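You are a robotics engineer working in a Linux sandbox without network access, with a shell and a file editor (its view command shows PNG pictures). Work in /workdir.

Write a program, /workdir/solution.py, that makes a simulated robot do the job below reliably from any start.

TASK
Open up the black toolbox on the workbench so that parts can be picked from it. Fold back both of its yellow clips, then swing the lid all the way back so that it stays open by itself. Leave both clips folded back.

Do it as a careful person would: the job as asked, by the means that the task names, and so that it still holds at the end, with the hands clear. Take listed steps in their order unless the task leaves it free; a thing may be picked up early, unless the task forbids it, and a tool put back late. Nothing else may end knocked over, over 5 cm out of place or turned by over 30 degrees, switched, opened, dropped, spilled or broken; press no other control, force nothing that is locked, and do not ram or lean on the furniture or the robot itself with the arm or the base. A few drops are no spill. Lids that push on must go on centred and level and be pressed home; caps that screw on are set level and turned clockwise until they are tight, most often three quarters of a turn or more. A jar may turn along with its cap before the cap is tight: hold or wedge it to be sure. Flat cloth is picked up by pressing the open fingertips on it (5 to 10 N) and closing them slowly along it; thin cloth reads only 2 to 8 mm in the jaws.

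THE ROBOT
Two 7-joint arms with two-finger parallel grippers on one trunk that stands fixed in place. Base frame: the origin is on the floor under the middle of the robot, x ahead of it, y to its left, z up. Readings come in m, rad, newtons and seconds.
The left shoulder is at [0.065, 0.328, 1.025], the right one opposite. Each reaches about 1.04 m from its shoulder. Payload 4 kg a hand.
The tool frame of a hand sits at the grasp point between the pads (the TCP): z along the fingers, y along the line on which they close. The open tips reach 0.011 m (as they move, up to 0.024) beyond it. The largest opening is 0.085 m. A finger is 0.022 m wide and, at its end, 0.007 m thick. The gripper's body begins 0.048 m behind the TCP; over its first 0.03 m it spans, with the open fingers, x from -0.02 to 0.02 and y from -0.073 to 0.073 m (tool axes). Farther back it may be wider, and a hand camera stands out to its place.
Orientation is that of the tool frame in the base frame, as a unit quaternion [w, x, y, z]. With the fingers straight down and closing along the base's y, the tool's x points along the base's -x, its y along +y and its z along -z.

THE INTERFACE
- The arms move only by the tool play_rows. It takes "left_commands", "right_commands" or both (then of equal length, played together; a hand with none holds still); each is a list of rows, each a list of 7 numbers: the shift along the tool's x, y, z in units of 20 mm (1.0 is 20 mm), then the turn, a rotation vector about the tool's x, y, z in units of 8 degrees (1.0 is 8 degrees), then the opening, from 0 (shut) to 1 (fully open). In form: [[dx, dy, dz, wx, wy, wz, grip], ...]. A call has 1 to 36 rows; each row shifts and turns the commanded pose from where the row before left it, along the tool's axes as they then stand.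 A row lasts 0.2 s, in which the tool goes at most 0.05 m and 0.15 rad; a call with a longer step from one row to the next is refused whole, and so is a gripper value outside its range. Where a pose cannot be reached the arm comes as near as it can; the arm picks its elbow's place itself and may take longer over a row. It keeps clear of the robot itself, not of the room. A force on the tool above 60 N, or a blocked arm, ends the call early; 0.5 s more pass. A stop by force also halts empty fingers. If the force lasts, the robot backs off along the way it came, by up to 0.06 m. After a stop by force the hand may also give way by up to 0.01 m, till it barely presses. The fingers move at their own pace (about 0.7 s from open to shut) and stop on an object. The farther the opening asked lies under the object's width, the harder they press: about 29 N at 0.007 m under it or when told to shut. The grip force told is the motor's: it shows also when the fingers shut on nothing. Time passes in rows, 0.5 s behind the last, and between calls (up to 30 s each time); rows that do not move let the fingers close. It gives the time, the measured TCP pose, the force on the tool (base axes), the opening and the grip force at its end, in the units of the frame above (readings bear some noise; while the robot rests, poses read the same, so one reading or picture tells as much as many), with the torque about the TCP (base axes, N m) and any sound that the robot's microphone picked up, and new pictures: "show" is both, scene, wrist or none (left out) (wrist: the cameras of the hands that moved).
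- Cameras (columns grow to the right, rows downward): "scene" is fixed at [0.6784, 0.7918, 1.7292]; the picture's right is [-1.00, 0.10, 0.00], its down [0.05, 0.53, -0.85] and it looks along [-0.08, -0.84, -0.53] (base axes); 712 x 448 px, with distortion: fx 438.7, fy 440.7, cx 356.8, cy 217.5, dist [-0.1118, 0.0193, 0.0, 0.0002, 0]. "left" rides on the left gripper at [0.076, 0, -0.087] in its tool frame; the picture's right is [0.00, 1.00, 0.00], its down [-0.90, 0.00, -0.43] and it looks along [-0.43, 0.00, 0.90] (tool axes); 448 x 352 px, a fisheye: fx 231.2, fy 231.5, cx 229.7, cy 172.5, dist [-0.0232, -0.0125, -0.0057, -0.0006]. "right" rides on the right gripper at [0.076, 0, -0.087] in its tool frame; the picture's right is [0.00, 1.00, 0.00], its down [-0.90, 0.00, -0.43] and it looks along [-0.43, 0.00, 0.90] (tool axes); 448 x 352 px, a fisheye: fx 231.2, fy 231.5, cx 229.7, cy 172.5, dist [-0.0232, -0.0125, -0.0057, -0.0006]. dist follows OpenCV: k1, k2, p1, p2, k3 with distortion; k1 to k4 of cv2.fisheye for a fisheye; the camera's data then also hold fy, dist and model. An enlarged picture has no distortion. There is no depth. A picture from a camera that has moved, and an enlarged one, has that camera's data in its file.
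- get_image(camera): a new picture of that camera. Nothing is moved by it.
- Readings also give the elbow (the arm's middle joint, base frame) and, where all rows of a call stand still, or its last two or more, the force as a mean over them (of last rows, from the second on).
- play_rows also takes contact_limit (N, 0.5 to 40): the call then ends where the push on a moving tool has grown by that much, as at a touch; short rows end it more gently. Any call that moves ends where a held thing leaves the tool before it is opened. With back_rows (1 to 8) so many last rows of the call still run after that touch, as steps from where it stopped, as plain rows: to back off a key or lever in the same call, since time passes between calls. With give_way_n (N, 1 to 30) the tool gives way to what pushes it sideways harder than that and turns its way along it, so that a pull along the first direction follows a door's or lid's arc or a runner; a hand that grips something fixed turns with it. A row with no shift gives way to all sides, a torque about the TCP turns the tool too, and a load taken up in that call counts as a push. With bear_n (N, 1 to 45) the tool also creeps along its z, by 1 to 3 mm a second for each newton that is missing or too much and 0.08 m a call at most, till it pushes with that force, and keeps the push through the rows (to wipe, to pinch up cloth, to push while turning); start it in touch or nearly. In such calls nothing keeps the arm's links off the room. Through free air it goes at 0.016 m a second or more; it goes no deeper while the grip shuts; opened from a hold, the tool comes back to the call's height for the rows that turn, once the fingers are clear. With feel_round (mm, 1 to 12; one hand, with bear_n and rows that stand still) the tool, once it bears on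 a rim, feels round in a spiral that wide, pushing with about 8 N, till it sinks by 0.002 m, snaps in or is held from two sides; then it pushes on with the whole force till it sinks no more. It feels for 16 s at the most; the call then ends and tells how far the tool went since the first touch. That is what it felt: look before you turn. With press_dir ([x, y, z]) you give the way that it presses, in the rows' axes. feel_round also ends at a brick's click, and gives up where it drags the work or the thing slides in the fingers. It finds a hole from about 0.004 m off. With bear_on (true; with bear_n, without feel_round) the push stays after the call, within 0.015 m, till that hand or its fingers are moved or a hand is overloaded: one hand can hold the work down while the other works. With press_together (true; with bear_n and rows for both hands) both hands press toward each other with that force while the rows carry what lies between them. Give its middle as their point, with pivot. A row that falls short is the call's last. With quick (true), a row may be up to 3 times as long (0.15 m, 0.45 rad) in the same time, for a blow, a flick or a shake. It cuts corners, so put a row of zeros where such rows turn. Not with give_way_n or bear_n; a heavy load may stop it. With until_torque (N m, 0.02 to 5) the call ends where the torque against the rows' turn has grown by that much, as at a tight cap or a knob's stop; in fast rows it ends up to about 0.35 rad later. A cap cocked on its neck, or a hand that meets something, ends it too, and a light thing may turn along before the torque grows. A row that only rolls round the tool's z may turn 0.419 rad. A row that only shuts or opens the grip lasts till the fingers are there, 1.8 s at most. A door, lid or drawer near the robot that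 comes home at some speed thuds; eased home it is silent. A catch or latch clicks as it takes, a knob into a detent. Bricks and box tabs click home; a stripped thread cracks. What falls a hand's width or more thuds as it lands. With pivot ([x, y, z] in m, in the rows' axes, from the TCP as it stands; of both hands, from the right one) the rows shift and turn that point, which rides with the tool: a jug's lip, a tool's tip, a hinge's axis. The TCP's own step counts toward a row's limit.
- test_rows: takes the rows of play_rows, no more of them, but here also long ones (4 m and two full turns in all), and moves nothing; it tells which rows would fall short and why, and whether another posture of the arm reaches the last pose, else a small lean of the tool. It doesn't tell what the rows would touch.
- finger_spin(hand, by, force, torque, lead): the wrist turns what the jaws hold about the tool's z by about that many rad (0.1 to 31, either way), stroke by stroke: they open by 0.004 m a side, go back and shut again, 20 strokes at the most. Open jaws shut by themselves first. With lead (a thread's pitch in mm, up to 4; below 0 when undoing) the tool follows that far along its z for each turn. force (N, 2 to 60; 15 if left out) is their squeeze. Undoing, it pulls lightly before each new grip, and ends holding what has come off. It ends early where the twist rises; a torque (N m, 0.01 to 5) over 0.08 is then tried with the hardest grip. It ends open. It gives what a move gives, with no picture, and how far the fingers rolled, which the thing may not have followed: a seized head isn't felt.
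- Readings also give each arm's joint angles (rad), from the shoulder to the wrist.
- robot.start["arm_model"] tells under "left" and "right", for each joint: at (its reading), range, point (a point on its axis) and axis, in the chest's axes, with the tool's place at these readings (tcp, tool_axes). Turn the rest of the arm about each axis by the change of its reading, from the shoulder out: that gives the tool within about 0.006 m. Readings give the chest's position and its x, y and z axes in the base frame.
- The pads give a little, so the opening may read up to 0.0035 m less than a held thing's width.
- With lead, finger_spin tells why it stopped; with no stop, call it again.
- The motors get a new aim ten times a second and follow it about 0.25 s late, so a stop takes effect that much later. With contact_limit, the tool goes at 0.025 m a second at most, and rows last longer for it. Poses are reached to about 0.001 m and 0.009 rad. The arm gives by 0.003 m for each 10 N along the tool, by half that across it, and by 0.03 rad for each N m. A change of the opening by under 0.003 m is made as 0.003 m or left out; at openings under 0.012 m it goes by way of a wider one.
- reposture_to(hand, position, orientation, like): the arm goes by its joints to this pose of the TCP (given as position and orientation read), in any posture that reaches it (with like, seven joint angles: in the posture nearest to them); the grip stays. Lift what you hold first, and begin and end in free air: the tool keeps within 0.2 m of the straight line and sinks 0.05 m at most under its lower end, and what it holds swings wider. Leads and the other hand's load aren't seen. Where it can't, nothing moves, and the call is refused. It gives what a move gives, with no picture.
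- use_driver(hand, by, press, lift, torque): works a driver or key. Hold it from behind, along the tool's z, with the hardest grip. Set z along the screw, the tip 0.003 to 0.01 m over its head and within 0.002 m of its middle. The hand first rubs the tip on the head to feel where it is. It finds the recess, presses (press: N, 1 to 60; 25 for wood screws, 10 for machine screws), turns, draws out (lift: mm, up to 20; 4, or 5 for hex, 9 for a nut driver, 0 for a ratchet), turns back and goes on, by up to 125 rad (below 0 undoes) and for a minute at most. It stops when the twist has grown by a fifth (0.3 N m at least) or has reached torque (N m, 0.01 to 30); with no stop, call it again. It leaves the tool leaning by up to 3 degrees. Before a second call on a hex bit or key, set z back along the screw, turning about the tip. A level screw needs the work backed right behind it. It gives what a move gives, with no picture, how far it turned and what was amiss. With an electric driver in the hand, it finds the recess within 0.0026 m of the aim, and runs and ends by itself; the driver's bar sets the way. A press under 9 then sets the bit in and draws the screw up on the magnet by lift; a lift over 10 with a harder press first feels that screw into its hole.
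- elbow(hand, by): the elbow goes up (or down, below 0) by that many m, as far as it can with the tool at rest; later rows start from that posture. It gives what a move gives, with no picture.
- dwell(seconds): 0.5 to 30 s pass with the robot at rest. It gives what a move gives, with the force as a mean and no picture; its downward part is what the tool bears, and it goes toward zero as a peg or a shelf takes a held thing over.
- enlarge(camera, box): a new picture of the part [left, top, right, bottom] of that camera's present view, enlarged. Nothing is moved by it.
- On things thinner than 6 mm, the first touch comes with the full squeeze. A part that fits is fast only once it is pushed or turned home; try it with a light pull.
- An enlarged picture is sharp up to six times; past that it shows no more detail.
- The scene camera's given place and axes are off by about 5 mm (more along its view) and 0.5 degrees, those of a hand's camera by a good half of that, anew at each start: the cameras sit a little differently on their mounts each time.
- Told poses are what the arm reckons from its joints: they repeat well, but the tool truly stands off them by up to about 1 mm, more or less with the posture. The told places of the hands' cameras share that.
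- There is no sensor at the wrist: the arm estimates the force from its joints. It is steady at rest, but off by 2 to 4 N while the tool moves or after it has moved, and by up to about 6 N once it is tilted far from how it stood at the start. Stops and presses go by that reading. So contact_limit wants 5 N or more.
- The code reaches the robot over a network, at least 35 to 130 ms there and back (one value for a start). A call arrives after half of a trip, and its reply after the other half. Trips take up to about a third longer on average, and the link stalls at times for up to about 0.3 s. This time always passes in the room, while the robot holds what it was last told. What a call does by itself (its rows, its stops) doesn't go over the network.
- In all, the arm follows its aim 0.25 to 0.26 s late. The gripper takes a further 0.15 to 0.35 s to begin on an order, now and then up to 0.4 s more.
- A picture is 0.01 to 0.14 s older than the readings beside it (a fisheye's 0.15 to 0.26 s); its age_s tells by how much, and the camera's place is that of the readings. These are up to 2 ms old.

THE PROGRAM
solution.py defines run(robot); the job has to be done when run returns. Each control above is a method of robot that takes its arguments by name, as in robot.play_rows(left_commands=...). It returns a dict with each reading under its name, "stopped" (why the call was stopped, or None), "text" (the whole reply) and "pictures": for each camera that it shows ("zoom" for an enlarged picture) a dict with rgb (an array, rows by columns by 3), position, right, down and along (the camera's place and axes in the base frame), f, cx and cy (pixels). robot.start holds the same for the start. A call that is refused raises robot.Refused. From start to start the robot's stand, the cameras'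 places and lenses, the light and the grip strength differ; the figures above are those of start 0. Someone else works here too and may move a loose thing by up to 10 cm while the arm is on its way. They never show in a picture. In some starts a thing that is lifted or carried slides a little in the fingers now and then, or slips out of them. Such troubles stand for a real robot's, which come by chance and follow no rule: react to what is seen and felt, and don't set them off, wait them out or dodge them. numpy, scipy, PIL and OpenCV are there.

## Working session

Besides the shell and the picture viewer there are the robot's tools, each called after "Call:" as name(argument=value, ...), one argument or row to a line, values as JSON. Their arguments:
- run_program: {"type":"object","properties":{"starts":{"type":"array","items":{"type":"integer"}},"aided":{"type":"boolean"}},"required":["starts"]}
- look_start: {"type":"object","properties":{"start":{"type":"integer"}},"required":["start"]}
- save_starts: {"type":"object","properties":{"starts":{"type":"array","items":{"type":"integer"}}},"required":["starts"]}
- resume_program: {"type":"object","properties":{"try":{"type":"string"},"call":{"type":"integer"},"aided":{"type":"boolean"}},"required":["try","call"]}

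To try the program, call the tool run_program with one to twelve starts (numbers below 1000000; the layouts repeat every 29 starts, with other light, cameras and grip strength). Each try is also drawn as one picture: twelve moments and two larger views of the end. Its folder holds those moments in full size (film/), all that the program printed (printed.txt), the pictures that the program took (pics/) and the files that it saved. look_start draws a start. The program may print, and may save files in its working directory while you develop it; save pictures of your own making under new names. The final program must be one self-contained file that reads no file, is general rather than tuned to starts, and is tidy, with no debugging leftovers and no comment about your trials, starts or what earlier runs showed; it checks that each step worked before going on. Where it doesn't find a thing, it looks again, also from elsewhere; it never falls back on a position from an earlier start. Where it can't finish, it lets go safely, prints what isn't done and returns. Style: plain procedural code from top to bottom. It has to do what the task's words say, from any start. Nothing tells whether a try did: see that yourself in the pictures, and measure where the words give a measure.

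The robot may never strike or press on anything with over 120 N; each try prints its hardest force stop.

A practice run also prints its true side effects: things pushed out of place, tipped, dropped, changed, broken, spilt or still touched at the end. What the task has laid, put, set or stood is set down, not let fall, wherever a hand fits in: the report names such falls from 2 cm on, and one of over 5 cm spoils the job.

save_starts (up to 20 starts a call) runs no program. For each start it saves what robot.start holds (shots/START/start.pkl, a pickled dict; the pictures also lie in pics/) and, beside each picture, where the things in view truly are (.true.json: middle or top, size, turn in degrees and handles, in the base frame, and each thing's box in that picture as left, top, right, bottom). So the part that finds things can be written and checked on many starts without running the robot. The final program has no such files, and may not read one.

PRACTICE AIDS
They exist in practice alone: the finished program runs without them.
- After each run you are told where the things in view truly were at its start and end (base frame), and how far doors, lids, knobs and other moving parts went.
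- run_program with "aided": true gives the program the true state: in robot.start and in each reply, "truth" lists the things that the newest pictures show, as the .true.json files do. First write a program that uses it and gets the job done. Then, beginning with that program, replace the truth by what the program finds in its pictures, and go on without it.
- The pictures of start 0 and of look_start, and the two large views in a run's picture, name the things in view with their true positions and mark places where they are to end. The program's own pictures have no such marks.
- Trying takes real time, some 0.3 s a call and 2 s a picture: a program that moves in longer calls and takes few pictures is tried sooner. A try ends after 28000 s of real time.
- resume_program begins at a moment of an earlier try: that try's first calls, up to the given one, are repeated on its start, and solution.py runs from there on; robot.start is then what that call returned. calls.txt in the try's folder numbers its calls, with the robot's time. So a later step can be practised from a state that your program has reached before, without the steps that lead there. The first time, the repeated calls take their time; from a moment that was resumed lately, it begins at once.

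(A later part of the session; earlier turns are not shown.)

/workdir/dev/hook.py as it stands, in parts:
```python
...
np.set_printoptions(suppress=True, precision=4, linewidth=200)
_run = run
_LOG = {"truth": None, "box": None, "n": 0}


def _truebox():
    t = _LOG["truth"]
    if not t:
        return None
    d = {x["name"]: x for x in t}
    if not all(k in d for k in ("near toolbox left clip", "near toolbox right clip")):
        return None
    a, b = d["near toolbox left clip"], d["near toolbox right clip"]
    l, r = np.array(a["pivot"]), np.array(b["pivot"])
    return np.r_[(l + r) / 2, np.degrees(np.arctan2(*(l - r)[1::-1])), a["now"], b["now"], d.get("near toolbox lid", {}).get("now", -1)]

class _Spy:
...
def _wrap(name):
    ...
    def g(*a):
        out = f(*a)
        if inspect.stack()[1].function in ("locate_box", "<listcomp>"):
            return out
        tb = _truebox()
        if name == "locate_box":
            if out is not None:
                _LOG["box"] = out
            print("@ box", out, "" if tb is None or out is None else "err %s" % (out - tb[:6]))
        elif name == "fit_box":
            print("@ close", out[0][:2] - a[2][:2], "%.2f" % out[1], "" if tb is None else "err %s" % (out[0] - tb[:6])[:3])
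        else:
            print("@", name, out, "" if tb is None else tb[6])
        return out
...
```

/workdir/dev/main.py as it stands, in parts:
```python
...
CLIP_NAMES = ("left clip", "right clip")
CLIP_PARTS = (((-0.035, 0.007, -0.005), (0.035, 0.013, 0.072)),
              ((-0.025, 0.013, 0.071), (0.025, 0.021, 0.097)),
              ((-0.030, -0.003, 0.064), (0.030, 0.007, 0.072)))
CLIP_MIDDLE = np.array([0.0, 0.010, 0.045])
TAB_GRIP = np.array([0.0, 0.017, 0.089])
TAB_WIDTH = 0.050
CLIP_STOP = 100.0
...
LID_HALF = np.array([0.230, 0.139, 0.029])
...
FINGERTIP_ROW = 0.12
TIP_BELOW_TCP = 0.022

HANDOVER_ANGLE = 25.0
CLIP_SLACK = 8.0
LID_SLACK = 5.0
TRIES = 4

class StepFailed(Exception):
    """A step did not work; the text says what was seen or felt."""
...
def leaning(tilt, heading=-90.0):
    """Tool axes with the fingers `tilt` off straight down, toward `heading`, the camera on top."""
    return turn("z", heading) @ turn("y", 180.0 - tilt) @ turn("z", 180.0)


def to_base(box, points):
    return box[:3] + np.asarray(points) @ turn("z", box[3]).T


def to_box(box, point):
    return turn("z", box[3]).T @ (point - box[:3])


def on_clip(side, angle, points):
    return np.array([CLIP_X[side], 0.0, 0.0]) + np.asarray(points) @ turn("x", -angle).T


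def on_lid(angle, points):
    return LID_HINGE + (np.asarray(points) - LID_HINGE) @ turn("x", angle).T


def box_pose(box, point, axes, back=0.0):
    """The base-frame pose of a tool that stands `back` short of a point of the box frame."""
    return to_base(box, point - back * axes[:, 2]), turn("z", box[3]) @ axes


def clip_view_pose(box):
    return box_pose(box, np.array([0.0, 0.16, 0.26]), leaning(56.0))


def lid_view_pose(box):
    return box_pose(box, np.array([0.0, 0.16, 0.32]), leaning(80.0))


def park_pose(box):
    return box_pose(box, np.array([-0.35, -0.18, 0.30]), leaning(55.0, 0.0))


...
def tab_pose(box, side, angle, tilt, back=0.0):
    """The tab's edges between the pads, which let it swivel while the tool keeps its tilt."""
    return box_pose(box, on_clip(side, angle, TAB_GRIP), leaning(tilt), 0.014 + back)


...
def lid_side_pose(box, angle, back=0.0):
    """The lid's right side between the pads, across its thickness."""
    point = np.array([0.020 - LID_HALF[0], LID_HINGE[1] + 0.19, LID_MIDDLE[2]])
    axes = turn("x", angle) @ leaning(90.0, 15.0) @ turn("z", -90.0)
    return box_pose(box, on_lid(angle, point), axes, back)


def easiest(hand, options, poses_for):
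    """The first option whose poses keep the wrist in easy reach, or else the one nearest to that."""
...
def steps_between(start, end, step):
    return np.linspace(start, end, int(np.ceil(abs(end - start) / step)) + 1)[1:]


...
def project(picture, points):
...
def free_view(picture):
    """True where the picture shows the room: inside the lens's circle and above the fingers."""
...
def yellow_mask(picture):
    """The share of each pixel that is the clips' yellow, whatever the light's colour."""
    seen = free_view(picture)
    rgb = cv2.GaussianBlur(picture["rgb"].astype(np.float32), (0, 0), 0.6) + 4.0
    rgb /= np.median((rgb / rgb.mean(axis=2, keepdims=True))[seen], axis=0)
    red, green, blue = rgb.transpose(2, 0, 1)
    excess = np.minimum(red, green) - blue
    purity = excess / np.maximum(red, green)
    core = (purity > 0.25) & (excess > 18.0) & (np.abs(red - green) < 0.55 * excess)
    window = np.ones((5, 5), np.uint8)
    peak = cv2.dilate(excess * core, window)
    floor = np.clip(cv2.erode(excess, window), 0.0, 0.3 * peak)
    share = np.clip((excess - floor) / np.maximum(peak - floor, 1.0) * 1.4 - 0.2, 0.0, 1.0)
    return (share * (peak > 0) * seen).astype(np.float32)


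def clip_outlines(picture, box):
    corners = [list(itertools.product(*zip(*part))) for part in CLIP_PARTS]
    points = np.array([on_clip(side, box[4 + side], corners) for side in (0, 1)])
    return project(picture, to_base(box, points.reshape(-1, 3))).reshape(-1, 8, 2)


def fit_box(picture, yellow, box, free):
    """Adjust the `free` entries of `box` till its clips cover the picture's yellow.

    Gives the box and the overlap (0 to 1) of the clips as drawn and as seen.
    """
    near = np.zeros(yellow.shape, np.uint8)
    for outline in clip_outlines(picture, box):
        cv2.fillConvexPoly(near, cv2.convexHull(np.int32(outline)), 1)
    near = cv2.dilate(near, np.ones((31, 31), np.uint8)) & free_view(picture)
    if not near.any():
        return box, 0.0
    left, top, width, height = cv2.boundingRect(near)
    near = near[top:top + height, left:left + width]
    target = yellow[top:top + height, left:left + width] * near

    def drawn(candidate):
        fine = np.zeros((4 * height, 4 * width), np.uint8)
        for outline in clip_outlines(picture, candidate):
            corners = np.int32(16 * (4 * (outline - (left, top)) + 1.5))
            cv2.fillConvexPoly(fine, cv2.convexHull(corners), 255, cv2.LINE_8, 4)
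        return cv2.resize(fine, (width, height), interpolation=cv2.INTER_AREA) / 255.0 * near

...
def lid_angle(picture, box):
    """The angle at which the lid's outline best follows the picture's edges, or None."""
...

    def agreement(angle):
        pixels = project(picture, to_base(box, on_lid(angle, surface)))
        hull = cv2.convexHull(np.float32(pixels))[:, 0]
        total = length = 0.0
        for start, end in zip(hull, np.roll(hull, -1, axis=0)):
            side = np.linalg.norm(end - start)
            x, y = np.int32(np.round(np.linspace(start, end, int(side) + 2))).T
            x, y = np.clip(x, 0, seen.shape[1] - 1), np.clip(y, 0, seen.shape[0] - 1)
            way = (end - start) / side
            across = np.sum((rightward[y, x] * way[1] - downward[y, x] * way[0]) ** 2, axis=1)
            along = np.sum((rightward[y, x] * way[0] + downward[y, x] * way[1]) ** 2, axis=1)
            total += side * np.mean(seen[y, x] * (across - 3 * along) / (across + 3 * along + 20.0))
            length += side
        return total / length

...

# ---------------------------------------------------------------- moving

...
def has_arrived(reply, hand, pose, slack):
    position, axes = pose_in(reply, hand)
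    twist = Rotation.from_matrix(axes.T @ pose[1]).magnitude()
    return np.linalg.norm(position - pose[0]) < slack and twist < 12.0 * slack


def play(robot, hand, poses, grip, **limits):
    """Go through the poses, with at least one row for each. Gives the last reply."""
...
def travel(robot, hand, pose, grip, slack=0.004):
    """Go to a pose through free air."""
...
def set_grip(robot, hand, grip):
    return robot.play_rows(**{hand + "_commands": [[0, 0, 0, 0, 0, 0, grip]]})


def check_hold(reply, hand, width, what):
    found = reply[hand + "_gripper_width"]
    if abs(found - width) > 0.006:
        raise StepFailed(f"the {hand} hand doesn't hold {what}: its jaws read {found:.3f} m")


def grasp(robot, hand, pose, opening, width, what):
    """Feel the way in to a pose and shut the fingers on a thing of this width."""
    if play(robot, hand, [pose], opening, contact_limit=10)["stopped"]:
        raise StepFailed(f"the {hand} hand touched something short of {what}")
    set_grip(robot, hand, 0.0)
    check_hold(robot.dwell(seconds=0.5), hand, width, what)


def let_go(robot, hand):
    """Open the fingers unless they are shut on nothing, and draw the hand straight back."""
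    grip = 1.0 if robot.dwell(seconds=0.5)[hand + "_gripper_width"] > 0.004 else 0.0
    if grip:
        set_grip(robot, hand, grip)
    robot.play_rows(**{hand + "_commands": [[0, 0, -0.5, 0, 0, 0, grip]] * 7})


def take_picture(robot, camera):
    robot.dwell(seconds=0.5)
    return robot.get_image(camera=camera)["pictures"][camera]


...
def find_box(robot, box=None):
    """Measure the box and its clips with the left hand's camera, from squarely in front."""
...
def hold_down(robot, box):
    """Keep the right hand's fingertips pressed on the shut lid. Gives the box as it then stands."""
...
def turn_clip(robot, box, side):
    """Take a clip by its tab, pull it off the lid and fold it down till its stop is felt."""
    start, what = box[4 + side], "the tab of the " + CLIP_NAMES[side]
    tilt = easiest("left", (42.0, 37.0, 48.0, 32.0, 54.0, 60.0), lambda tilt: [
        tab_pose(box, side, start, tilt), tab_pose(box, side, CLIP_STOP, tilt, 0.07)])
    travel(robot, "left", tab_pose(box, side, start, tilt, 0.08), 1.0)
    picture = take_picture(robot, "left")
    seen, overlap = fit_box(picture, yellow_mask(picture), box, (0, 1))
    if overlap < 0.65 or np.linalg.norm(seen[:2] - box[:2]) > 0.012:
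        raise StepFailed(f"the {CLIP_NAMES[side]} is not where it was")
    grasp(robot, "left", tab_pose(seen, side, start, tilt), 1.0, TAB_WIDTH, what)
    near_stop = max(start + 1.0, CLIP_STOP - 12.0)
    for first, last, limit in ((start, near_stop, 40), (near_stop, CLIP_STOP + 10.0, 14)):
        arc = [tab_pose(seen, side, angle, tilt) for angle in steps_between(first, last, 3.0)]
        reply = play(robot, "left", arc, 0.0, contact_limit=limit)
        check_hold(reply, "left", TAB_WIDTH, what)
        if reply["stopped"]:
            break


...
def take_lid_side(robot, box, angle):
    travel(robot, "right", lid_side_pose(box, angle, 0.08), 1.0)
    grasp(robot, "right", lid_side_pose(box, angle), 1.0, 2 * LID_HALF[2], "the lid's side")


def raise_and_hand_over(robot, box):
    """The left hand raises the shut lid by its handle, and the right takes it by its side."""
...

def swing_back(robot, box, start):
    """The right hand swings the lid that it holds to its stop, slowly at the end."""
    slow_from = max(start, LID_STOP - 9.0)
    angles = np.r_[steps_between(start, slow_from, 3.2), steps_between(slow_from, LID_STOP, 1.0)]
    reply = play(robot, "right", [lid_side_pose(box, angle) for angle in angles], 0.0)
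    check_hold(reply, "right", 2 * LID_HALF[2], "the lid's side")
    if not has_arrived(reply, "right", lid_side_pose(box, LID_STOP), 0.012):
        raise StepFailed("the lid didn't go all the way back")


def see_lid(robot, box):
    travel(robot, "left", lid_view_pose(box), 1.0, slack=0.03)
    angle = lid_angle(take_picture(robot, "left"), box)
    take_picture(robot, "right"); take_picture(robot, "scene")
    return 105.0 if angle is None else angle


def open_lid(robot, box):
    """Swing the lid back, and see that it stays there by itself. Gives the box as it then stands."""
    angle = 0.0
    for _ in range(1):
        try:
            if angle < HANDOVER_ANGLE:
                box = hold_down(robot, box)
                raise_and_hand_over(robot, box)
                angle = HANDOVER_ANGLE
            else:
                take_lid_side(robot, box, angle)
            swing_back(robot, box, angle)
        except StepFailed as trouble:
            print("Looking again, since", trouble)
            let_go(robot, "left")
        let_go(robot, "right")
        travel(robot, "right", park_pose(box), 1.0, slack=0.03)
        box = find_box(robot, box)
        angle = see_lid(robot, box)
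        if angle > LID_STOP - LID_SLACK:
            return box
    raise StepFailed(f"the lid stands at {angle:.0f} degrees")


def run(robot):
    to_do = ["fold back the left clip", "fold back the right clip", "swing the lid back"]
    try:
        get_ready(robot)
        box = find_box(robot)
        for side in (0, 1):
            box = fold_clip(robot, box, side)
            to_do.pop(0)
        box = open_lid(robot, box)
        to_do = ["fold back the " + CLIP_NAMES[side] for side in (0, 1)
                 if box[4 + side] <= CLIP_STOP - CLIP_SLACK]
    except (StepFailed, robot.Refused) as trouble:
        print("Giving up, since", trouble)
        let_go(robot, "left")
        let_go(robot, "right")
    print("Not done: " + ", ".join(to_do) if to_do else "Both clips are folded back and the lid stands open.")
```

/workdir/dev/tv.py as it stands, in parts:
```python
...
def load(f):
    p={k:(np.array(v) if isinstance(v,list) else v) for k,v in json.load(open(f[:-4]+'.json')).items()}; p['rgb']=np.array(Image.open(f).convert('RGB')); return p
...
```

View /tmp/o.png

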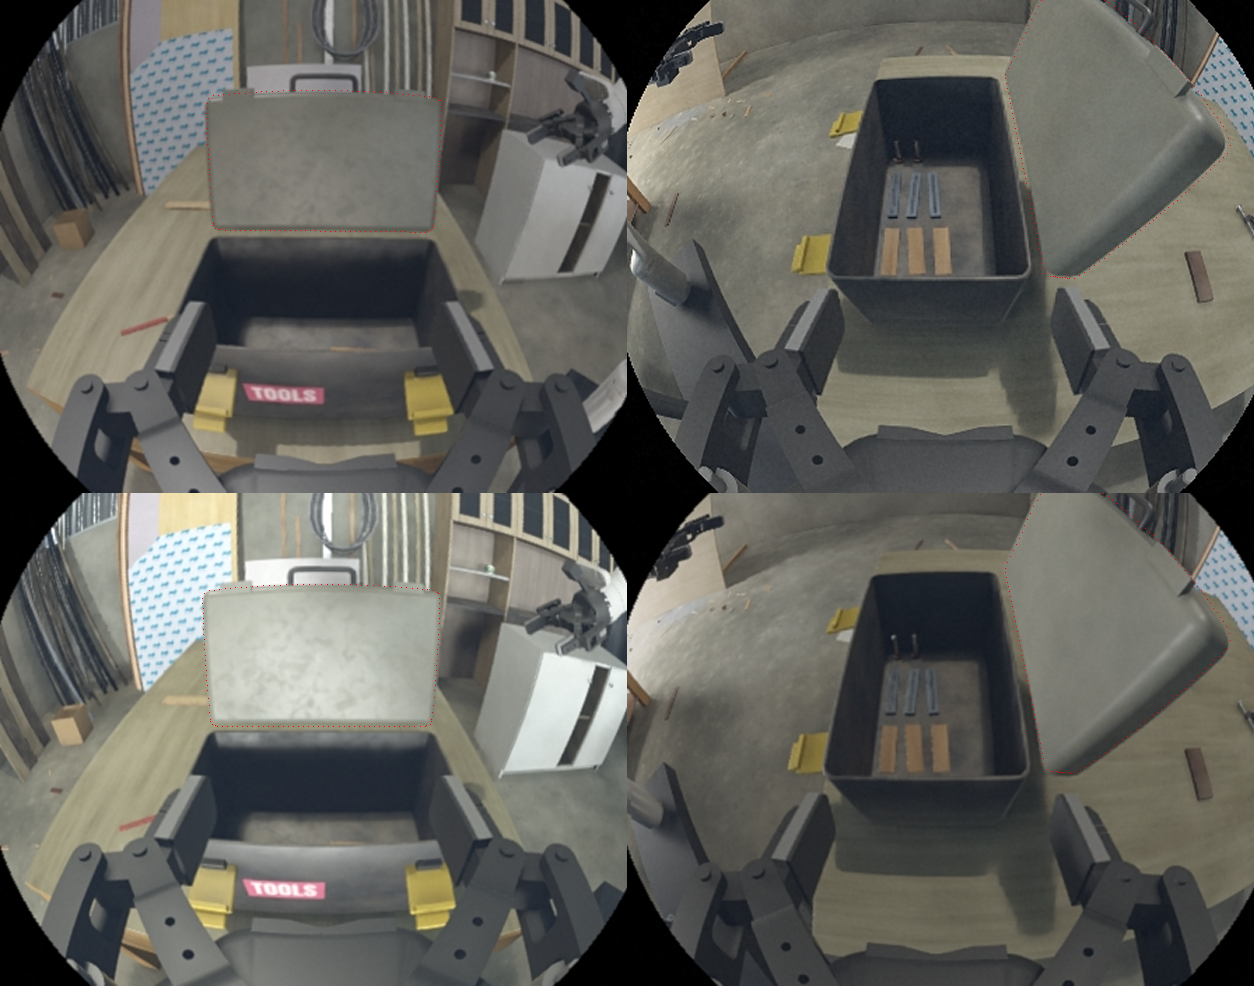

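```bash
cd /workdir && python3 - <<'E'
s=open('/workdir/dev/main.py').read()
def rep(a,b):
    global s
    assert s.count(a)==1,a
    s=s.replace(a,b)
rep('''CLIP_MIDDLE =''','''CLIP_KNUCKLE = ((-0.021, -0.006, -0.006), (0.021, 0.006, 0.006))
CLIP_MIDDLE =''')
rep('''np.array([0.0, 0.16, 0.26]), leaning(56.0))''','''np.array([0.0, 0.24, 0.22]), leaning(50.0))''')
rep('''def lid_view_pose(box):
    return box_pose(box, np.array([0.0, 0.16, 0.32]), leaning(80.0))


''','')
rep('''    return (share * (peak > 0) * seen).astype(np.float32)
''','''    inner = cv2.erode(np.uint8(core), window)
    return (np.maximum(share * (peak > 0), inner) * seen).astype(np.float32)
''')
rep('''    corners = [list(itertools.product(*zip(*part))) for part in CLIP_PARTS]
    points = np.array([on_clip(side, box[4 + side], corners) for side in (0, 1)])
    return project(picture, to_base(box, points.reshape(-1, 3))).reshape(-1, 8, 2)
''','''    """Each part's corners in the picture and its share of yellow, in the order of drawing."""
    camera = to_box(box, picture["position"])
    outlines = []
    for side in (0, 1):
        parts = [(part, box[4 + side], 1) for part in CLIP_PARTS]
        if box[4 + side] > np.degrees(np.arctan2(camera[1], camera[2])):
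            parts.append((CLIP_KNUCKLE, 0.0, 0))
        for part, angle, share in parts:
            corners = on_clip(side, angle, list(itertools.product(*zip(*part))))
            outlines.append((project(picture, to_base(box, corners)), share))
    return outlines
''')
rep('''    for outline in clip_outlines(picture, box):
        cv2''','''    for outline, _ in clip_outlines(picture, box):
        cv2''')
rep('''        for outline in clip_outlines(picture, candidate):''','''        for outline, share in clip_outlines(picture, candidate):''')
rep('''cv2.convexHull(corners), 255, cv2''','''cv2.convexHull(corners), 255 * share, cv2''')
a=s.index('    def agreement(angle):'); b=s.index('# ---------------------------------------------------------------- moving')
s=s[:a]+'''    shifts = np.array(list(itertools.product(range(-6, 7, 2), repeat=2)))

    def agreement(angle):
        hull = cv2.convexHull(np.float32(project(picture, to_base(box, on_lid(angle, surface)))))[:, 0]
        corners = np.vstack([hull, hull[:1]])
        lengths = np.r_[0.0, np.cumsum(np.linalg.norm(np.diff(corners, axis=0), axis=1))]
        marks = np.linspace(0.0, lengths[-1], 300)
        outline = np.column_stack([np.interp(marks, lengths, column) for column in corners.T])
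        way = np.gradient(outline, marks, axis=0)
        pixels = np.int32(np.round(outline)) + shifts[:, None]
        x, y = np.clip(pixels, 0, np.array(seen.shape[::-1]) - 1).transpose(2, 0, 1)
        inside = seen[y, x] & (x == pixels[..., 0]) & (y == pixels[..., 1])
        across = np.sum((rightward[y, x] * way[:, 1:] - downward[y, x] * way[:, :1]) ** 2, axis=2)
        along = np.sum((rightward[y, x] * way[:, :1] + downward[y, x] * way[:, 1:]) ** 2, axis=2)
        return np.mean(inside * (across - 3 * along) / (across + 3 * along + 8.0), axis=1).max()

    angles = np.arange(0.0, LID_STOP + 1.0)
    scores = np.array([agreement(angle) for angle in angles])
    lid_angle.scores = scores
    return angles[scores.argmax()] if scores.max() > 0.25 else None


'''+s[b:]
s=s.replace('''.reshape(-1, 3)

    shifts''','''.reshape(-1, 3)
    shifts''')
rep('''    for first, last, limit in ((start, near_stop, 40), (near_stop, CLIP_STOP + 10.0, 14)):
        arc = [tab_pose(seen, side, angle, tilt) for angle in steps_between(first, last, 3.0)]
        reply = play(robot, "left", arc, 0.0, contact_limit=limit)
''','''    for first, last, limits in ((start, near_stop, {}), (near_stop, CLIP_STOP + 10.0, {"contact_limit": 12})):
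        arc = [tab_pose(seen, side, angle, tilt) for angle in steps_between(first, last, 3.0)]
        reply = play(robot, "left", arc, 0.0, **limits)
''')
a=s.index('def swing_back('); b=s.index('def run(')
s=s[:a]+'''def swing_back(robot, box, start):
    """The right hand swings the lid to its stop, loose between the pads so as not to drag the box."""
    opening = (2 * LID_HALF[2] + 2 * LID_PLAY) / FULL_OPENING
    lag = np.degrees(LID_PLAY / LID_GRIP_RADIUS)
    slow_from = max(start, LID_STOP - 9.0)
    angles = np.r_[steps_between(start, slow_from, 3.2), steps_between(slow_from, LID_STOP + lag, 1.0)]
    set_grip(robot, "right", opening)
    reply = play(robot, "right", [lid_side_pose(box, angle) for angle in angles], opening)
    if not has_arrived(reply, "right", lid_side_pose(box, angles[-1]), 0.008):
        raise StepFailed("the lid didn't go all the way back")


def see_lid(robot, box):
    """Measure the lid's angle from its side, with the right hand's camera."""
    for back in (0.0, 0.05, 0.10):
        travel(robot, "right", park_pose(box, back), 1.0, slack=0.03)
        angle = lid_angle(take_picture(robot, "right"), box)
        if angle is not None:
            return angle
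    raise StepFailed("the lid is not to be made out")


def open_lid(robot, box):
    """Swing the lid back, and see that it stays there by itself. Gives the box as it then stands."""
    angle = 0.0
    for _ in range(TRIES):
        try:
            if angle < HANDOVER_ANGLE:
                box = hold_down(robot, box)
                raise_and_hand_over(robot, box)
                angle = HANDOVER_ANGLE
            else:
                take_lid_side(robot, box, angle)
            swing_back(robot, box, angle)
        except StepFailed as trouble:
            print("Looking again, since", trouble)
            let_go(robot, "left")
        let_go(robot, "right")
        travel(robot, "right", park_pose(box), 1.0, slack=0.03)
        box = find_box(robot, box)
        angle = see_lid(robot, box)
        if angle > LID_STOP - LID_SLACK:
            return box
    raise StepFailed(f"the lid stands at {angle:.0f} degrees")


'''+s[b:]
rep('''def park_pose(box):
    return box_pose(box, np.array([-0.35, -0.18, 0.30]), leaning(55.0, 0.0))''','''def park_pose(box, back=0.0):
    return box_pose(box, np.array([-0.35, -0.18, 0.30]), leaning(55.0, 0.0), back)''')
rep("LID_HINGE[1] + 0.19,","LID_HINGE[1] + LID_GRIP_RADIUS,")
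rep('''HANDOVER_ANGLE = 25.0
''','''HANDOVER_ANGLE = 25.0
LID_GRIP_RADIUS = 0.19
LID_PLAY = 0.004
''')
rep('''TIP_BELOW_TCP = 0.022
''','''TIP_BELOW_TCP = 0.022
FULL_OPENING = 0.085
''')
open('/workdir/dev/main.py','w').write(s)

h=open('/workdir/dev/hook.py').read()
h=h.replace('''_run = run
''','''_run = run
_F = open("log.txt", "w")
_print = print


def print(*a):
    line = " ".join(str(x) for x in a)
    _F.write(line + "\\n"); _F.flush()
    if not line.startswith(("#", "@")):
        _print(line)


''')
h=h.replace('''            print("@", name, out, "" if tb is None else tb[6])''','''            print("@", name, out, "" if tb is None else tb[6], "%.2f" % g.scores.max())''')
open('/workdir/dev/hook.py','w').write(h)
E
cat > dev/partial.py <<'E'


_swing = swing_back
_PART = [66.0, 78.0, 89.0]


def swing_back(robot, box, start):
    global LID_STOP
    if _PART:
        LID_STOP = _PART.pop(0)
    try:
        _swing(robot, box, start)
    finally:
        LID_STOP = 105.0
E
cat > dev/tl.py <<'E'
import sys,pickle,time,glob
sys.path.insert(0,'/workdir/dev')
from main import *
for f in sys.argv[1:]:
    p,where,tb,eb=pickle.load(open(f,'rb')); t=time.time()
    a=lid_angle(p,eb); sc=lid_angle.scores; k=sc.argmax(); o=np.abs(np.arange(len(sc))-k)>6
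    print(f[5:],None if tb is None else tb[6],a,'%.2f  next %.2f at %d  %.1fs'%(sc.max(),sc[o].max(),np.arange(len(sc))[o][sc[o].argmax()],time.time()-t))
E
python3 dev/tl.py runs/009*/img*right.pkl runs/009_start5/img_119_left.pkl runs/009_start0/img_104_left.pkl; cat dev/main.py dev/hook.py dev/partial.py > solution.py
```

```text
009_start0/img_106_right.pkl 105.0 104.0 0.58  next 0.43 at 94  0.3s
009_start5/img_121_right.pkl 105.0 105.0 0.53  next 0.44 at 2  0.2s
009_start5/img_119_left.pkl 105.0 105.0 0.58  next 0.39 at 98  0.2s
009_start0/img_104_left.pkl 105.0 105.0 0.59  next 0.44 at 96  0.2s
```

Call:
run_program(
  starts=[6,3],
  aided=true,
)

```text
start 6: the program ran to its end; ended at 126 s after 72 calls; force stops 0; side effects: toolbox lid was not taken as far as it goes; picture: runs/010_start6/film.png
truly, at the start (base frame, m): near toolbox left clip middle [0.733, 0.201, 0.995], turned to 0.0 degrees (shut 0.0, open 100.0); near toolbox right clip middle [0.506, -0.026, 0.995], turned to 0.0 degrees (shut 0.0, open 100.0); near toolbox lid middle [0.728, -0.021, 1.031], turned to -0.0 degrees (shut 0.0, open 105.0)
truly, at the end (base frame, m): near toolbox left clip middle [0.705, 0.229, 0.931], turned to 100.0 degrees (shut 0.0, open 100.0); near toolbox right clip middle [0.506, -0.024, 0.995], turned to 0.0 degrees (shut 0.0, open 100.0); near toolbox lid middle [0.728, -0.014, 1.031], turned to -0.0 degrees (shut 0.0, open 105.0); near toolbox middle [0.724, -0.011, 0.88], turned -134.0 degrees
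truly, parts that move: near toolbox left clip turns from 0 (shut) to 100 (open) degrees: 0 at the start, 0 to 100 on the way, 100 at the end; near toolbox right clip turns from 0 (shut) to 100 (open) degrees: 0 at the start, 0 to 0 on the way, 0 at the end; near toolbox lid turns from 0 (shut) to 105 (open) degrees: -0 at the start, -0 to -0 on the way, -0 at the end
Giving up, since the toolbox's two clips are not to be seen
Not done: fold back the left clip, fold back the right clip, swing the lid back

start 3: the program ran to its end; ended at 129 s after 76 calls; force stops 0; side effects: toolbox lid was not taken as far as it goes; picture: runs/010_start3/film.png
truly, at the start (base frame, m): near toolbox left clip middle [0.768, 0.165, 0.995], turned to 0.0 degrees (shut 0.0, open 100.0); near toolbox right clip middle [0.542, -0.061, 0.995], turned to 0.0 degrees (shut 0.0, open 100.0); near toolbox lid middle [0.763, -0.056, 1.031], turned to -0.0 degrees (shut 0.0, open 105.0)
truly, at the end (base frame, m): near toolbox left clip middle [0.743, 0.189, 0.931], turned to 100.0 degrees (shut 0.0, open 100.0); near toolbox right clip middle [0.541, -0.061, 0.995], turned to 0.0 degrees (shut 0.0, open 100.0); near toolbox lid middle [0.763, -0.055, 1.031], turned to -0.0 degrees (shut 0.0, open 105.0); near toolbox middle [0.759, -0.051, 0.88], turned -135.0 degrees
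truly, parts that move: near toolbox left clip turns from 0 (shut) to 100 (open) degrees: 0 at the start, 0 to 100 on the way, 100 at the end; near toolbox right clip turns from 0 (shut) to 100 (open) degrees: 0 at the start, 0 to 0 on the way, 0 at the end; near toolbox lid turns from 0 (shut) to 105 (open) degrees: -0 at the start, -0 to -0 on the way, -0 at the end
Giving up, since the toolbox's two clips are not to be seen
Not done: fold back the left clip, fold back the right clip, swing the lid back
```

```bash
cd /workdir && cut -c1-190 runs/010_start6/log.txt | sed -n '5,32p'; ls runs/010_start6/*.pkl | xargs -n1 basename | tr '\n' ' '; python3 - <<'E'
import sys,pickle,glob
sys.path.insert(0,'/workdir/dev')
from main import *
from PIL import Image
ims=[]
for s in (6,3):
    fs=sorted(glob.glob(f'runs/010_start{s}/img*left.pkl'))
    p,w,tb,eb=pickle.load(open(fs[3],'rb')); print(fs[3],w,tb)
    y=yellow_mask(p); a=p['rgb'].copy()
    for o,sh in clip_outlines(p,tb[:6]): cv2.polylines(a,[cv2.convexHull(np.int32(o))],True,(255,0,0),1)
    ims.append(np.hstack([a,np.uint8(np.dstack([y]*3)*255)]))
Image.fromarray(np.vstack(ims)).save('/tmp/o.png')
E
```

```text
# 12 30s find_box>travel l 7 [0.468 0.246 1.176] F [-2.  2.  1.] w 0.0851 q [-1.8  0.5 -2.   1.9 -0.2  0.7  0.8] [ 0.  0. -0.] 
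@ box [ 0.626   0.0803  0.9445 45.043   1.2985  0.9174] err [-0.001   0.0003 -0.0055  0.043   1.2985  0.9174]
# 17 36s hold_down>travel r 4 [-0.35 -0.18  0.3 ] F [-1. -0.  0.] w 0.0 q [-1.1 -0.  -0.6  1.7 -1.   1.3  1.5] [ 0.  0. -0.] 
# 19 41s hold_down>travel r 15 [-0.029 -0.143  0.164] F [-3.  0. -2.] w 0.0 q [-0.   0.6 -0.5  1.3 -0.1  0.7  0.6] [ 0.  0. -0.] 
# 21 44s fold_clip>hold_down r 3 [-0.03  -0.142  0.14 ] F [-1. -1.  1.] w 0.0 q [-0.   0.6 -0.5  1.3 -0.2  0.6  0.6] [ 0.  0. -0.] stopped in row 3 (right hand): the force on the tool change
# 22 47s fold_clip>hold_down r 12 [-0.03  -0.141  0.139] F [-9.  3. 30.] w 0.0 q [-0.   0.6 -0.5  1.4 -0.2  0.5  0.6] [ 0.  0. -0.] 
# 24 50s find_box>travel l 1 [0.001 0.239 0.22 ] F [ 0. -0. -1.] w 0.0851 q [-1.9  0.5 -2.   1.9 -0.2  0.7  0.8] [ 0.  0. -0.] 
@ box [ 0.6262  0.0798  0.9445 44.9903  1.9288  1.376 ] err [-0.0008 -0.0002 -0.0055 -0.0097  1.9288  1.376 ]
# 28 56s turn_clip>travel l 10 [0.16  0.084 0.156] F [-1.  2. -1.] w 0.0851 q [-0.7  0.6 -1.   1.4  0.1  0.8  0.7] [ 0.  0. -0.] 
@ close [-0.0014  0.0016] 0.85 err [-0.0022  0.0014 -0.0055]
# 32 62s turn_clip>grasp l 4 [0.161 0.032 0.099] F [0. 0. 0.] w 0.0851 q [-0.6  0.7 -0.9  1.4  0.2  0.7  0.6] [ 0.  0. -0.] 
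# 33 65s turn_clip>grasp>set_grip l 1 [0.161 0.032 0.099] F [ 2.  1. -2.] w 0.0499 q [-0.6  0.7 -0.9  1.4  0.2  0.7  0.6] [ 0.  0. -0.] 
# 36 73s fold_clip>turn_clip l 29 [ 0.16   0.1   -0.001] F [1. 0. 3.] w 0.0499 q [-0.7  0.8 -1.   1.7  0.2  0.4  0.8] [88.9  0.  -0. ] 
# 38 76s fold_clip>turn_clip l 8 [ 0.16   0.095 -0.017] F [2. 3. 2.] w 0.0499 q [-0.7  0.8 -0.9  1.7  0.2  0.4  0.8] [100.   0.  -0.] stopped in row 6 (left hand): the force on the tool chan
# 40 80s fold_clip>let_go>set_grip l 1 [ 0.16   0.095 -0.017] F [ 1.  1. -1.] w 0.0851 q [-0.7  0.8 -0.9  1.7  0.2  0.4  0.8] [100.   0.  -0.] 
# 41 82s fold_clip>let_go l 7 [0.16  0.142 0.035] F [-1.  2. -0.] w 0.0851 q [-0.9  0.7 -1.1  1.7  0.1  0.5  0.8] [100.   0.  -0.] 
# 43 86s find_box>travel l 11 [0.001 0.239 0.221] F [-2.  1. -1.] w 0.0851 q [-1.8  0.5 -2.   1.9 -0.1  0.7  0.8] [100.   0.  -0.] 
@ box None 
# 49 92s find_box>travel l 5 [0.042 0.235 0.316] F [ 1.  2. -1.] w 0.0851 q [-1.8  0.4 -2.   1.6 -0.1  1.   0.7] [100.   0.  -0.] 
@ box None 
# 53 97s hints>travel l 4 [0.075 0.275 0.38 ] F [-0.  2. -1.] w 0.0851 q [-1.8  0.7 -2.   1.6 -0.2  0.9  0.8] [100.   0.  -0.] 
# 57 102s hints>travel l 7 [0.076 0.275 0.38 ] F [-1.  2. -1.] w 0.0851 q [-2.7  0.5 -2.7  1.9 -0.1  0.4  0.3] [100.   0.  -0.] 
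# 61 108s hints>travel l 13 [0.075 0.276 0.381] F [-3.  2. -1.] w 0.0851 q [-1.2  0.9 -1.8  1.1 -0.1  1.5  1. ] [100.   0.  -0.] 
# 65 118s hints>travel l 19 [0.076 0.275 0.38 ] F [-1. -0. -1.] w 0.0851 q [-1.8 -1.  -0.4  1.8 -1.3  1.3  0.6] [100.   0.  -0.] 
Giving up, since the toolbox's two clips are not to be seen
# 69 121s let_go>set_grip l 1 [0.075 0.275 0.38 ] F [-1. -0. -1.] w 0.0851 q [-1.8 -1.  -0.4  1.8 -1.3  1.3  0.6] [100.   0.  -0.] 
# 70 123s let_go l 7 [0.014 0.299 0.405] F [-0.  1.  1.] w 0.0851 q [-1.7 -1.  -0.3  1.8 -1.2  1.4  0.6] [100.   0.  -0.] 
# 72 126s let_go r 7 [-0.079 -0.141  0.16 ] F [ 0. -0. -1.] w 0.0 q [-0.1  0.5 -0.6  1.4 -0.2  0.6  0.6] [100.   0.  -0.] 
img_010_scene.pkl img_014_left.pkl img_026_left.pkl img_030_left.pkl img_045_left.pkl img_047_scene.pkl img_051_left.pkl img_055_left.pkl img_059_left.pkl img_063_left.pkl img_067_left.pkl runs/010_start6/img_045_left.pkl fold_clip>find_box>take_picture [ 6.2450000e-01  8.3500000e-02  9.5000000e-01  4.6267399e+01
  1.0000000e+02  0.0000000e+00 -0.0000000e+00]
runs/010_start3/img_034_left.pkl fold_clip>turn_clip>take_picture [ 6.63000000e-01  4.45000000e-02  9.50000000e-01  4.51264805e+01
  0.00000000e+00  0.00000000e+00 -0.00000000e+00]
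```

View /tmp/o.png

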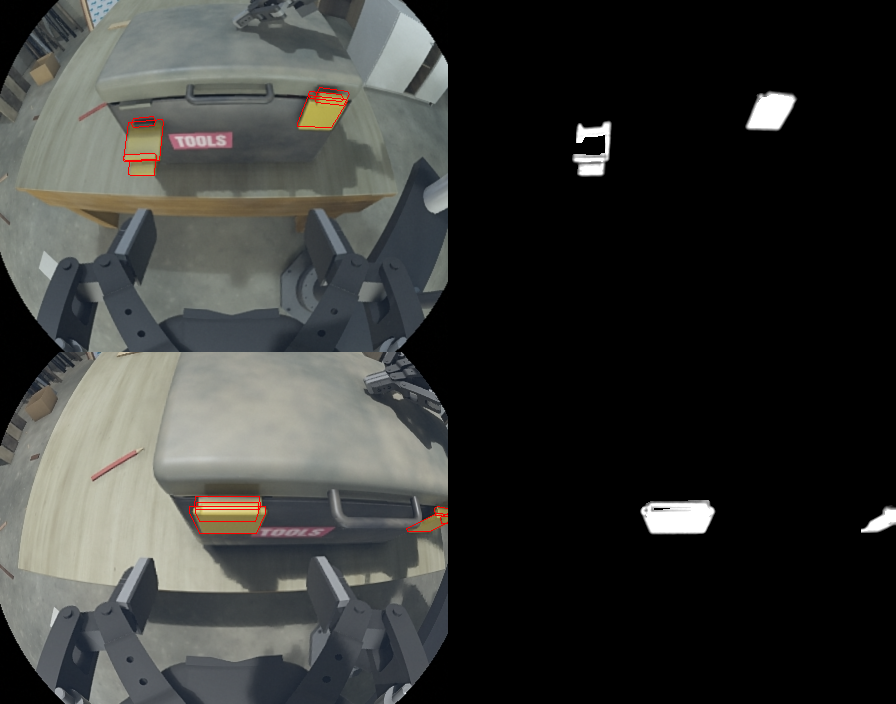

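```bash
cd /workdir && python3 - <<'E'
import sys,pickle,glob
sys.path.insert(0,'/workdir/dev')
from main import *
from PIL import Image
np.set_printoptions(suppress=True,precision=2,linewidth=200)
ims=[]
for f in ('010_start6/img_045_left','010_start3/img_049_left','010_start6/img_051_left'):
    p,w,tb,eb=pickle.load(open('runs/'+f+'.pkl','rb'))
    seen=free_view(p); rgb = cv2.GaussianBlur(p["rgb"].astype(np.float32), (0, 0), 0.6) + 4.0
    wb=np.median((rgb / rgb.mean(axis=2, keepdims=True))[seen], axis=0); rgb/=wb
    R,G,B=rgb.transpose(2,0,1); ex=np.minimum(R,G)-B; pur=ex/np.maximum(R,G)
    c=np.int32(project(p,to_base(tb,on_clip(0,100,np.array([[0,.01,.04]]))))[0])
    print(f,wb,[ (tuple(p['rgb'][c[1]+d,c[0]].tolist()),round(float(pur[c[1]+d,c[0]]),2)) for d in (-10,-3,4,12)])
    sl=np.s_[c[1]-45:c[1]+55,c[0]-50:c[0]+50]
    ims.append(np.hstack([cv2.resize(a[sl],None,fx=3,fy=3,interpolation=cv2.INTER_NEAREST) for a in (p['rgb'],np.uint8(np.dstack([np.clip(pur*2,0,1)]*3)*255),np.uint8(np.dstack([np.clip(ex/80,0,1)]*3)*255),np.uint8(np.dstack([yellow_mask(p)]*3)*255))]))
Image.fromarray(np.vstack(ims)).save('/tmp/o.png')
E
```

```text
010_start6/img_045_left [0.99 1.03 0.98] [((123, 117, 76), 0.28), ((163, 161, 115), 0.23), ((160, 159, 121), 0.18), ((175, 173, 126), 0.22)]
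010_start3/img_049_left [1.   1.02 0.98] [((121, 117, 96), 0.14), ((210, 200, 147), 0.21), ((209, 200, 152), 0.19), ((218, 207, 154), 0.21)]
010_start6/img_051_left [0.98 1.03 0.99] [((111, 106, 72), 0.25), ((148, 145, 100), 0.25), ((147, 146, 110), 0.19), ((159, 156, 107), 0.26)]
```

View /tmp/o.png

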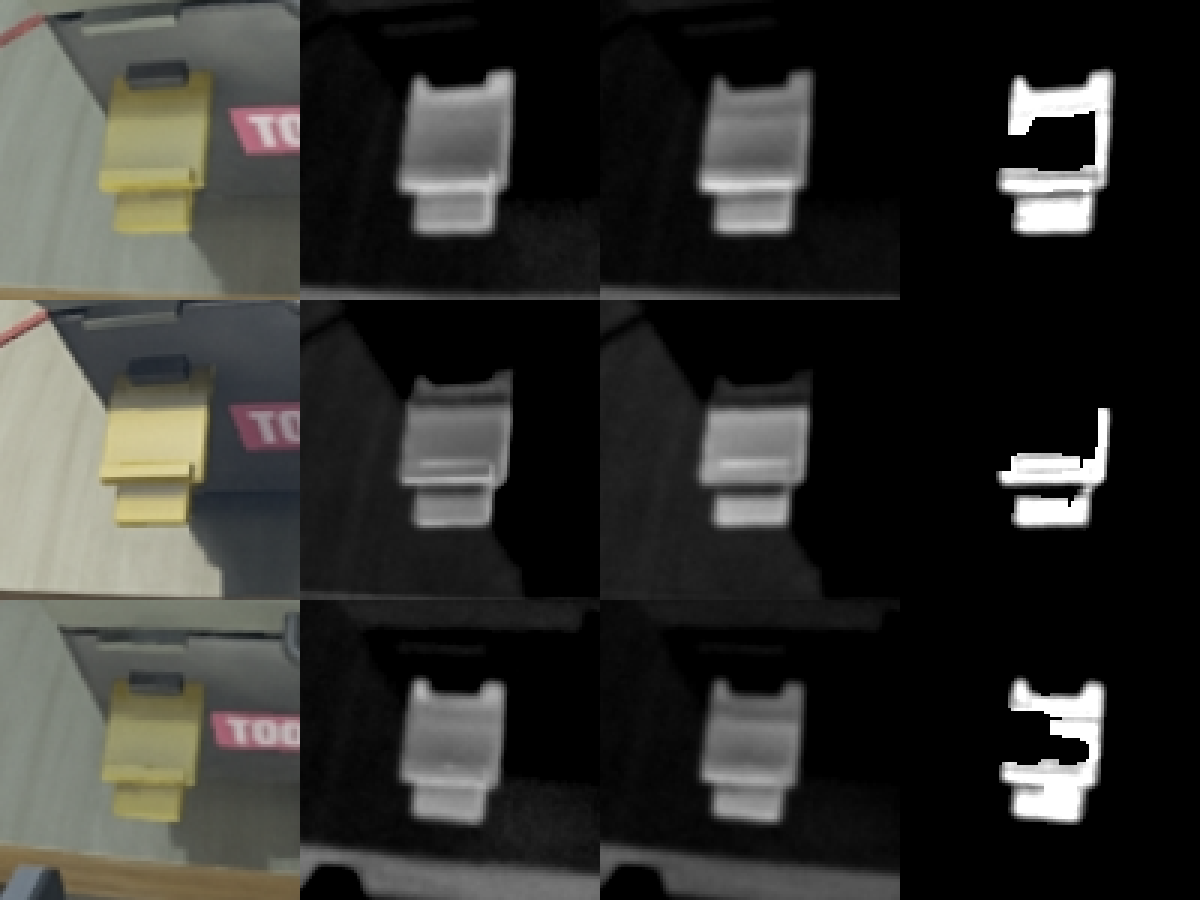

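```bash
cd /workdir && cat > dev/gather.py <<'E'


def find_box(robot, box=None):
    tb = _truebox()
    for k, (y, z, t) in enumerate(((0.28, 0.15, 60.0), (0.20, 0.27, 40.0), (0.24, 0.22, 50.0))):
        if k < 2 and _LOG.get("seen") == (round(tb[4] / 30), round(tb[5] / 30), round(tb[6] / 120)):
            continue
        try:
            travel(robot, "left", box_pose(tb, np.array([0.0, y, z]), leaning(t)), 1.0, slack=0.03)
        except StepFailed as e:
            print("# view", k, e)
        take_picture(robot, "left")
    _LOG["seen"] = (round(tb[4] / 30), round(tb[5] / 30), round(tb[6] / 120))
    _LOG["box"] = _truebox()[:6].copy()
    return _LOG["box"].copy()


def turn_clip(robot, box, side):
    start, what = box[4 + side], "the tab of the " + CLIP_NAMES[side]
    tilt = easiest("left", (42.0, 37.0, 48.0, 32.0, 54.0, 60.0), lambda tilt: [
        tab_pose(box, side, start, tilt), tab_pose(box, side, CLIP_STOP, tilt, 0.07)])
    travel(robot, "left", tab_pose(box, side, start, tilt, 0.08), 1.0)
    take_picture(robot, "left")
    grasp(robot, "left", tab_pose(box, side, start, tilt), 1.0, TAB_WIDTH, what)
    if start < 5:
        out = []
        for a in (2, 4, 6, 8, 10, 13, 16, 20, 30):
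            r = play(robot, "left", [tab_pose(box, side, a, tilt)], 0.0)
            out.append("%d:%.0f/%.0f" % (a, _truebox()[4 + side], np.linalg.norm(r["left_contact_force"])))
        print("clip", side, " ".join(out), "box moved", np.round(_truebox()[:4] - box[:4], 3))
        start = 30.0
    goal = _LOG["partial"].pop(0) if side == 1 and _LOG["partial"] else None
    if goal:
        play(robot, "left", [tab_pose(box, side, angle, tilt) for angle in steps_between(start, goal, 3.0)], 0.0)
        return
    near_stop = max(start + 1.0, CLIP_STOP - 12.0)
    for first, last, limits in ((start, near_stop, {}), (near_stop, CLIP_STOP + 10.0, {"contact_limit": 12})):
        arc = [tab_pose(box, side, angle, tilt) for angle in steps_between(first, last, 3.0)]
        reply = play(robot, "left", arc, 0.0, **limits)
        check_hold(reply, "left", TAB_WIDTH, what)
        if reply["stopped"]:
            break


_swing = swing_back
_PART = []


def swing_back(robot, box, start):
    global LID_STOP
    if _PART:
        LID_STOP = _PART.pop(0)
    try:
        _swing(robot, box, start)
    finally:
        LID_STOP = 105.0


def see_lid(robot, box):
    travel(robot, "right", park_pose(box), 1.0, slack=0.03)
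    lid_angle(take_picture(robot, "right"), box)
    print("lid", _truebox()[6])
    return _truebox()[6]


_run2 = run


def run(robot):
    rng = np.random.default_rng(int(robot.start["pictures"]["scene"]["f"] * 1000))
    _LOG["truth"] = robot.start["truth"]
    _LOG["partial"] = [rng.uniform(40, 85)]
    _PART[:] = [rng.uniform(50, 75), rng.uniform(78, 92)]
    _run2(robot)
E
cat dev/main.py dev/hook.py dev/gather.py > solution.py
```

```text
(no output)
```

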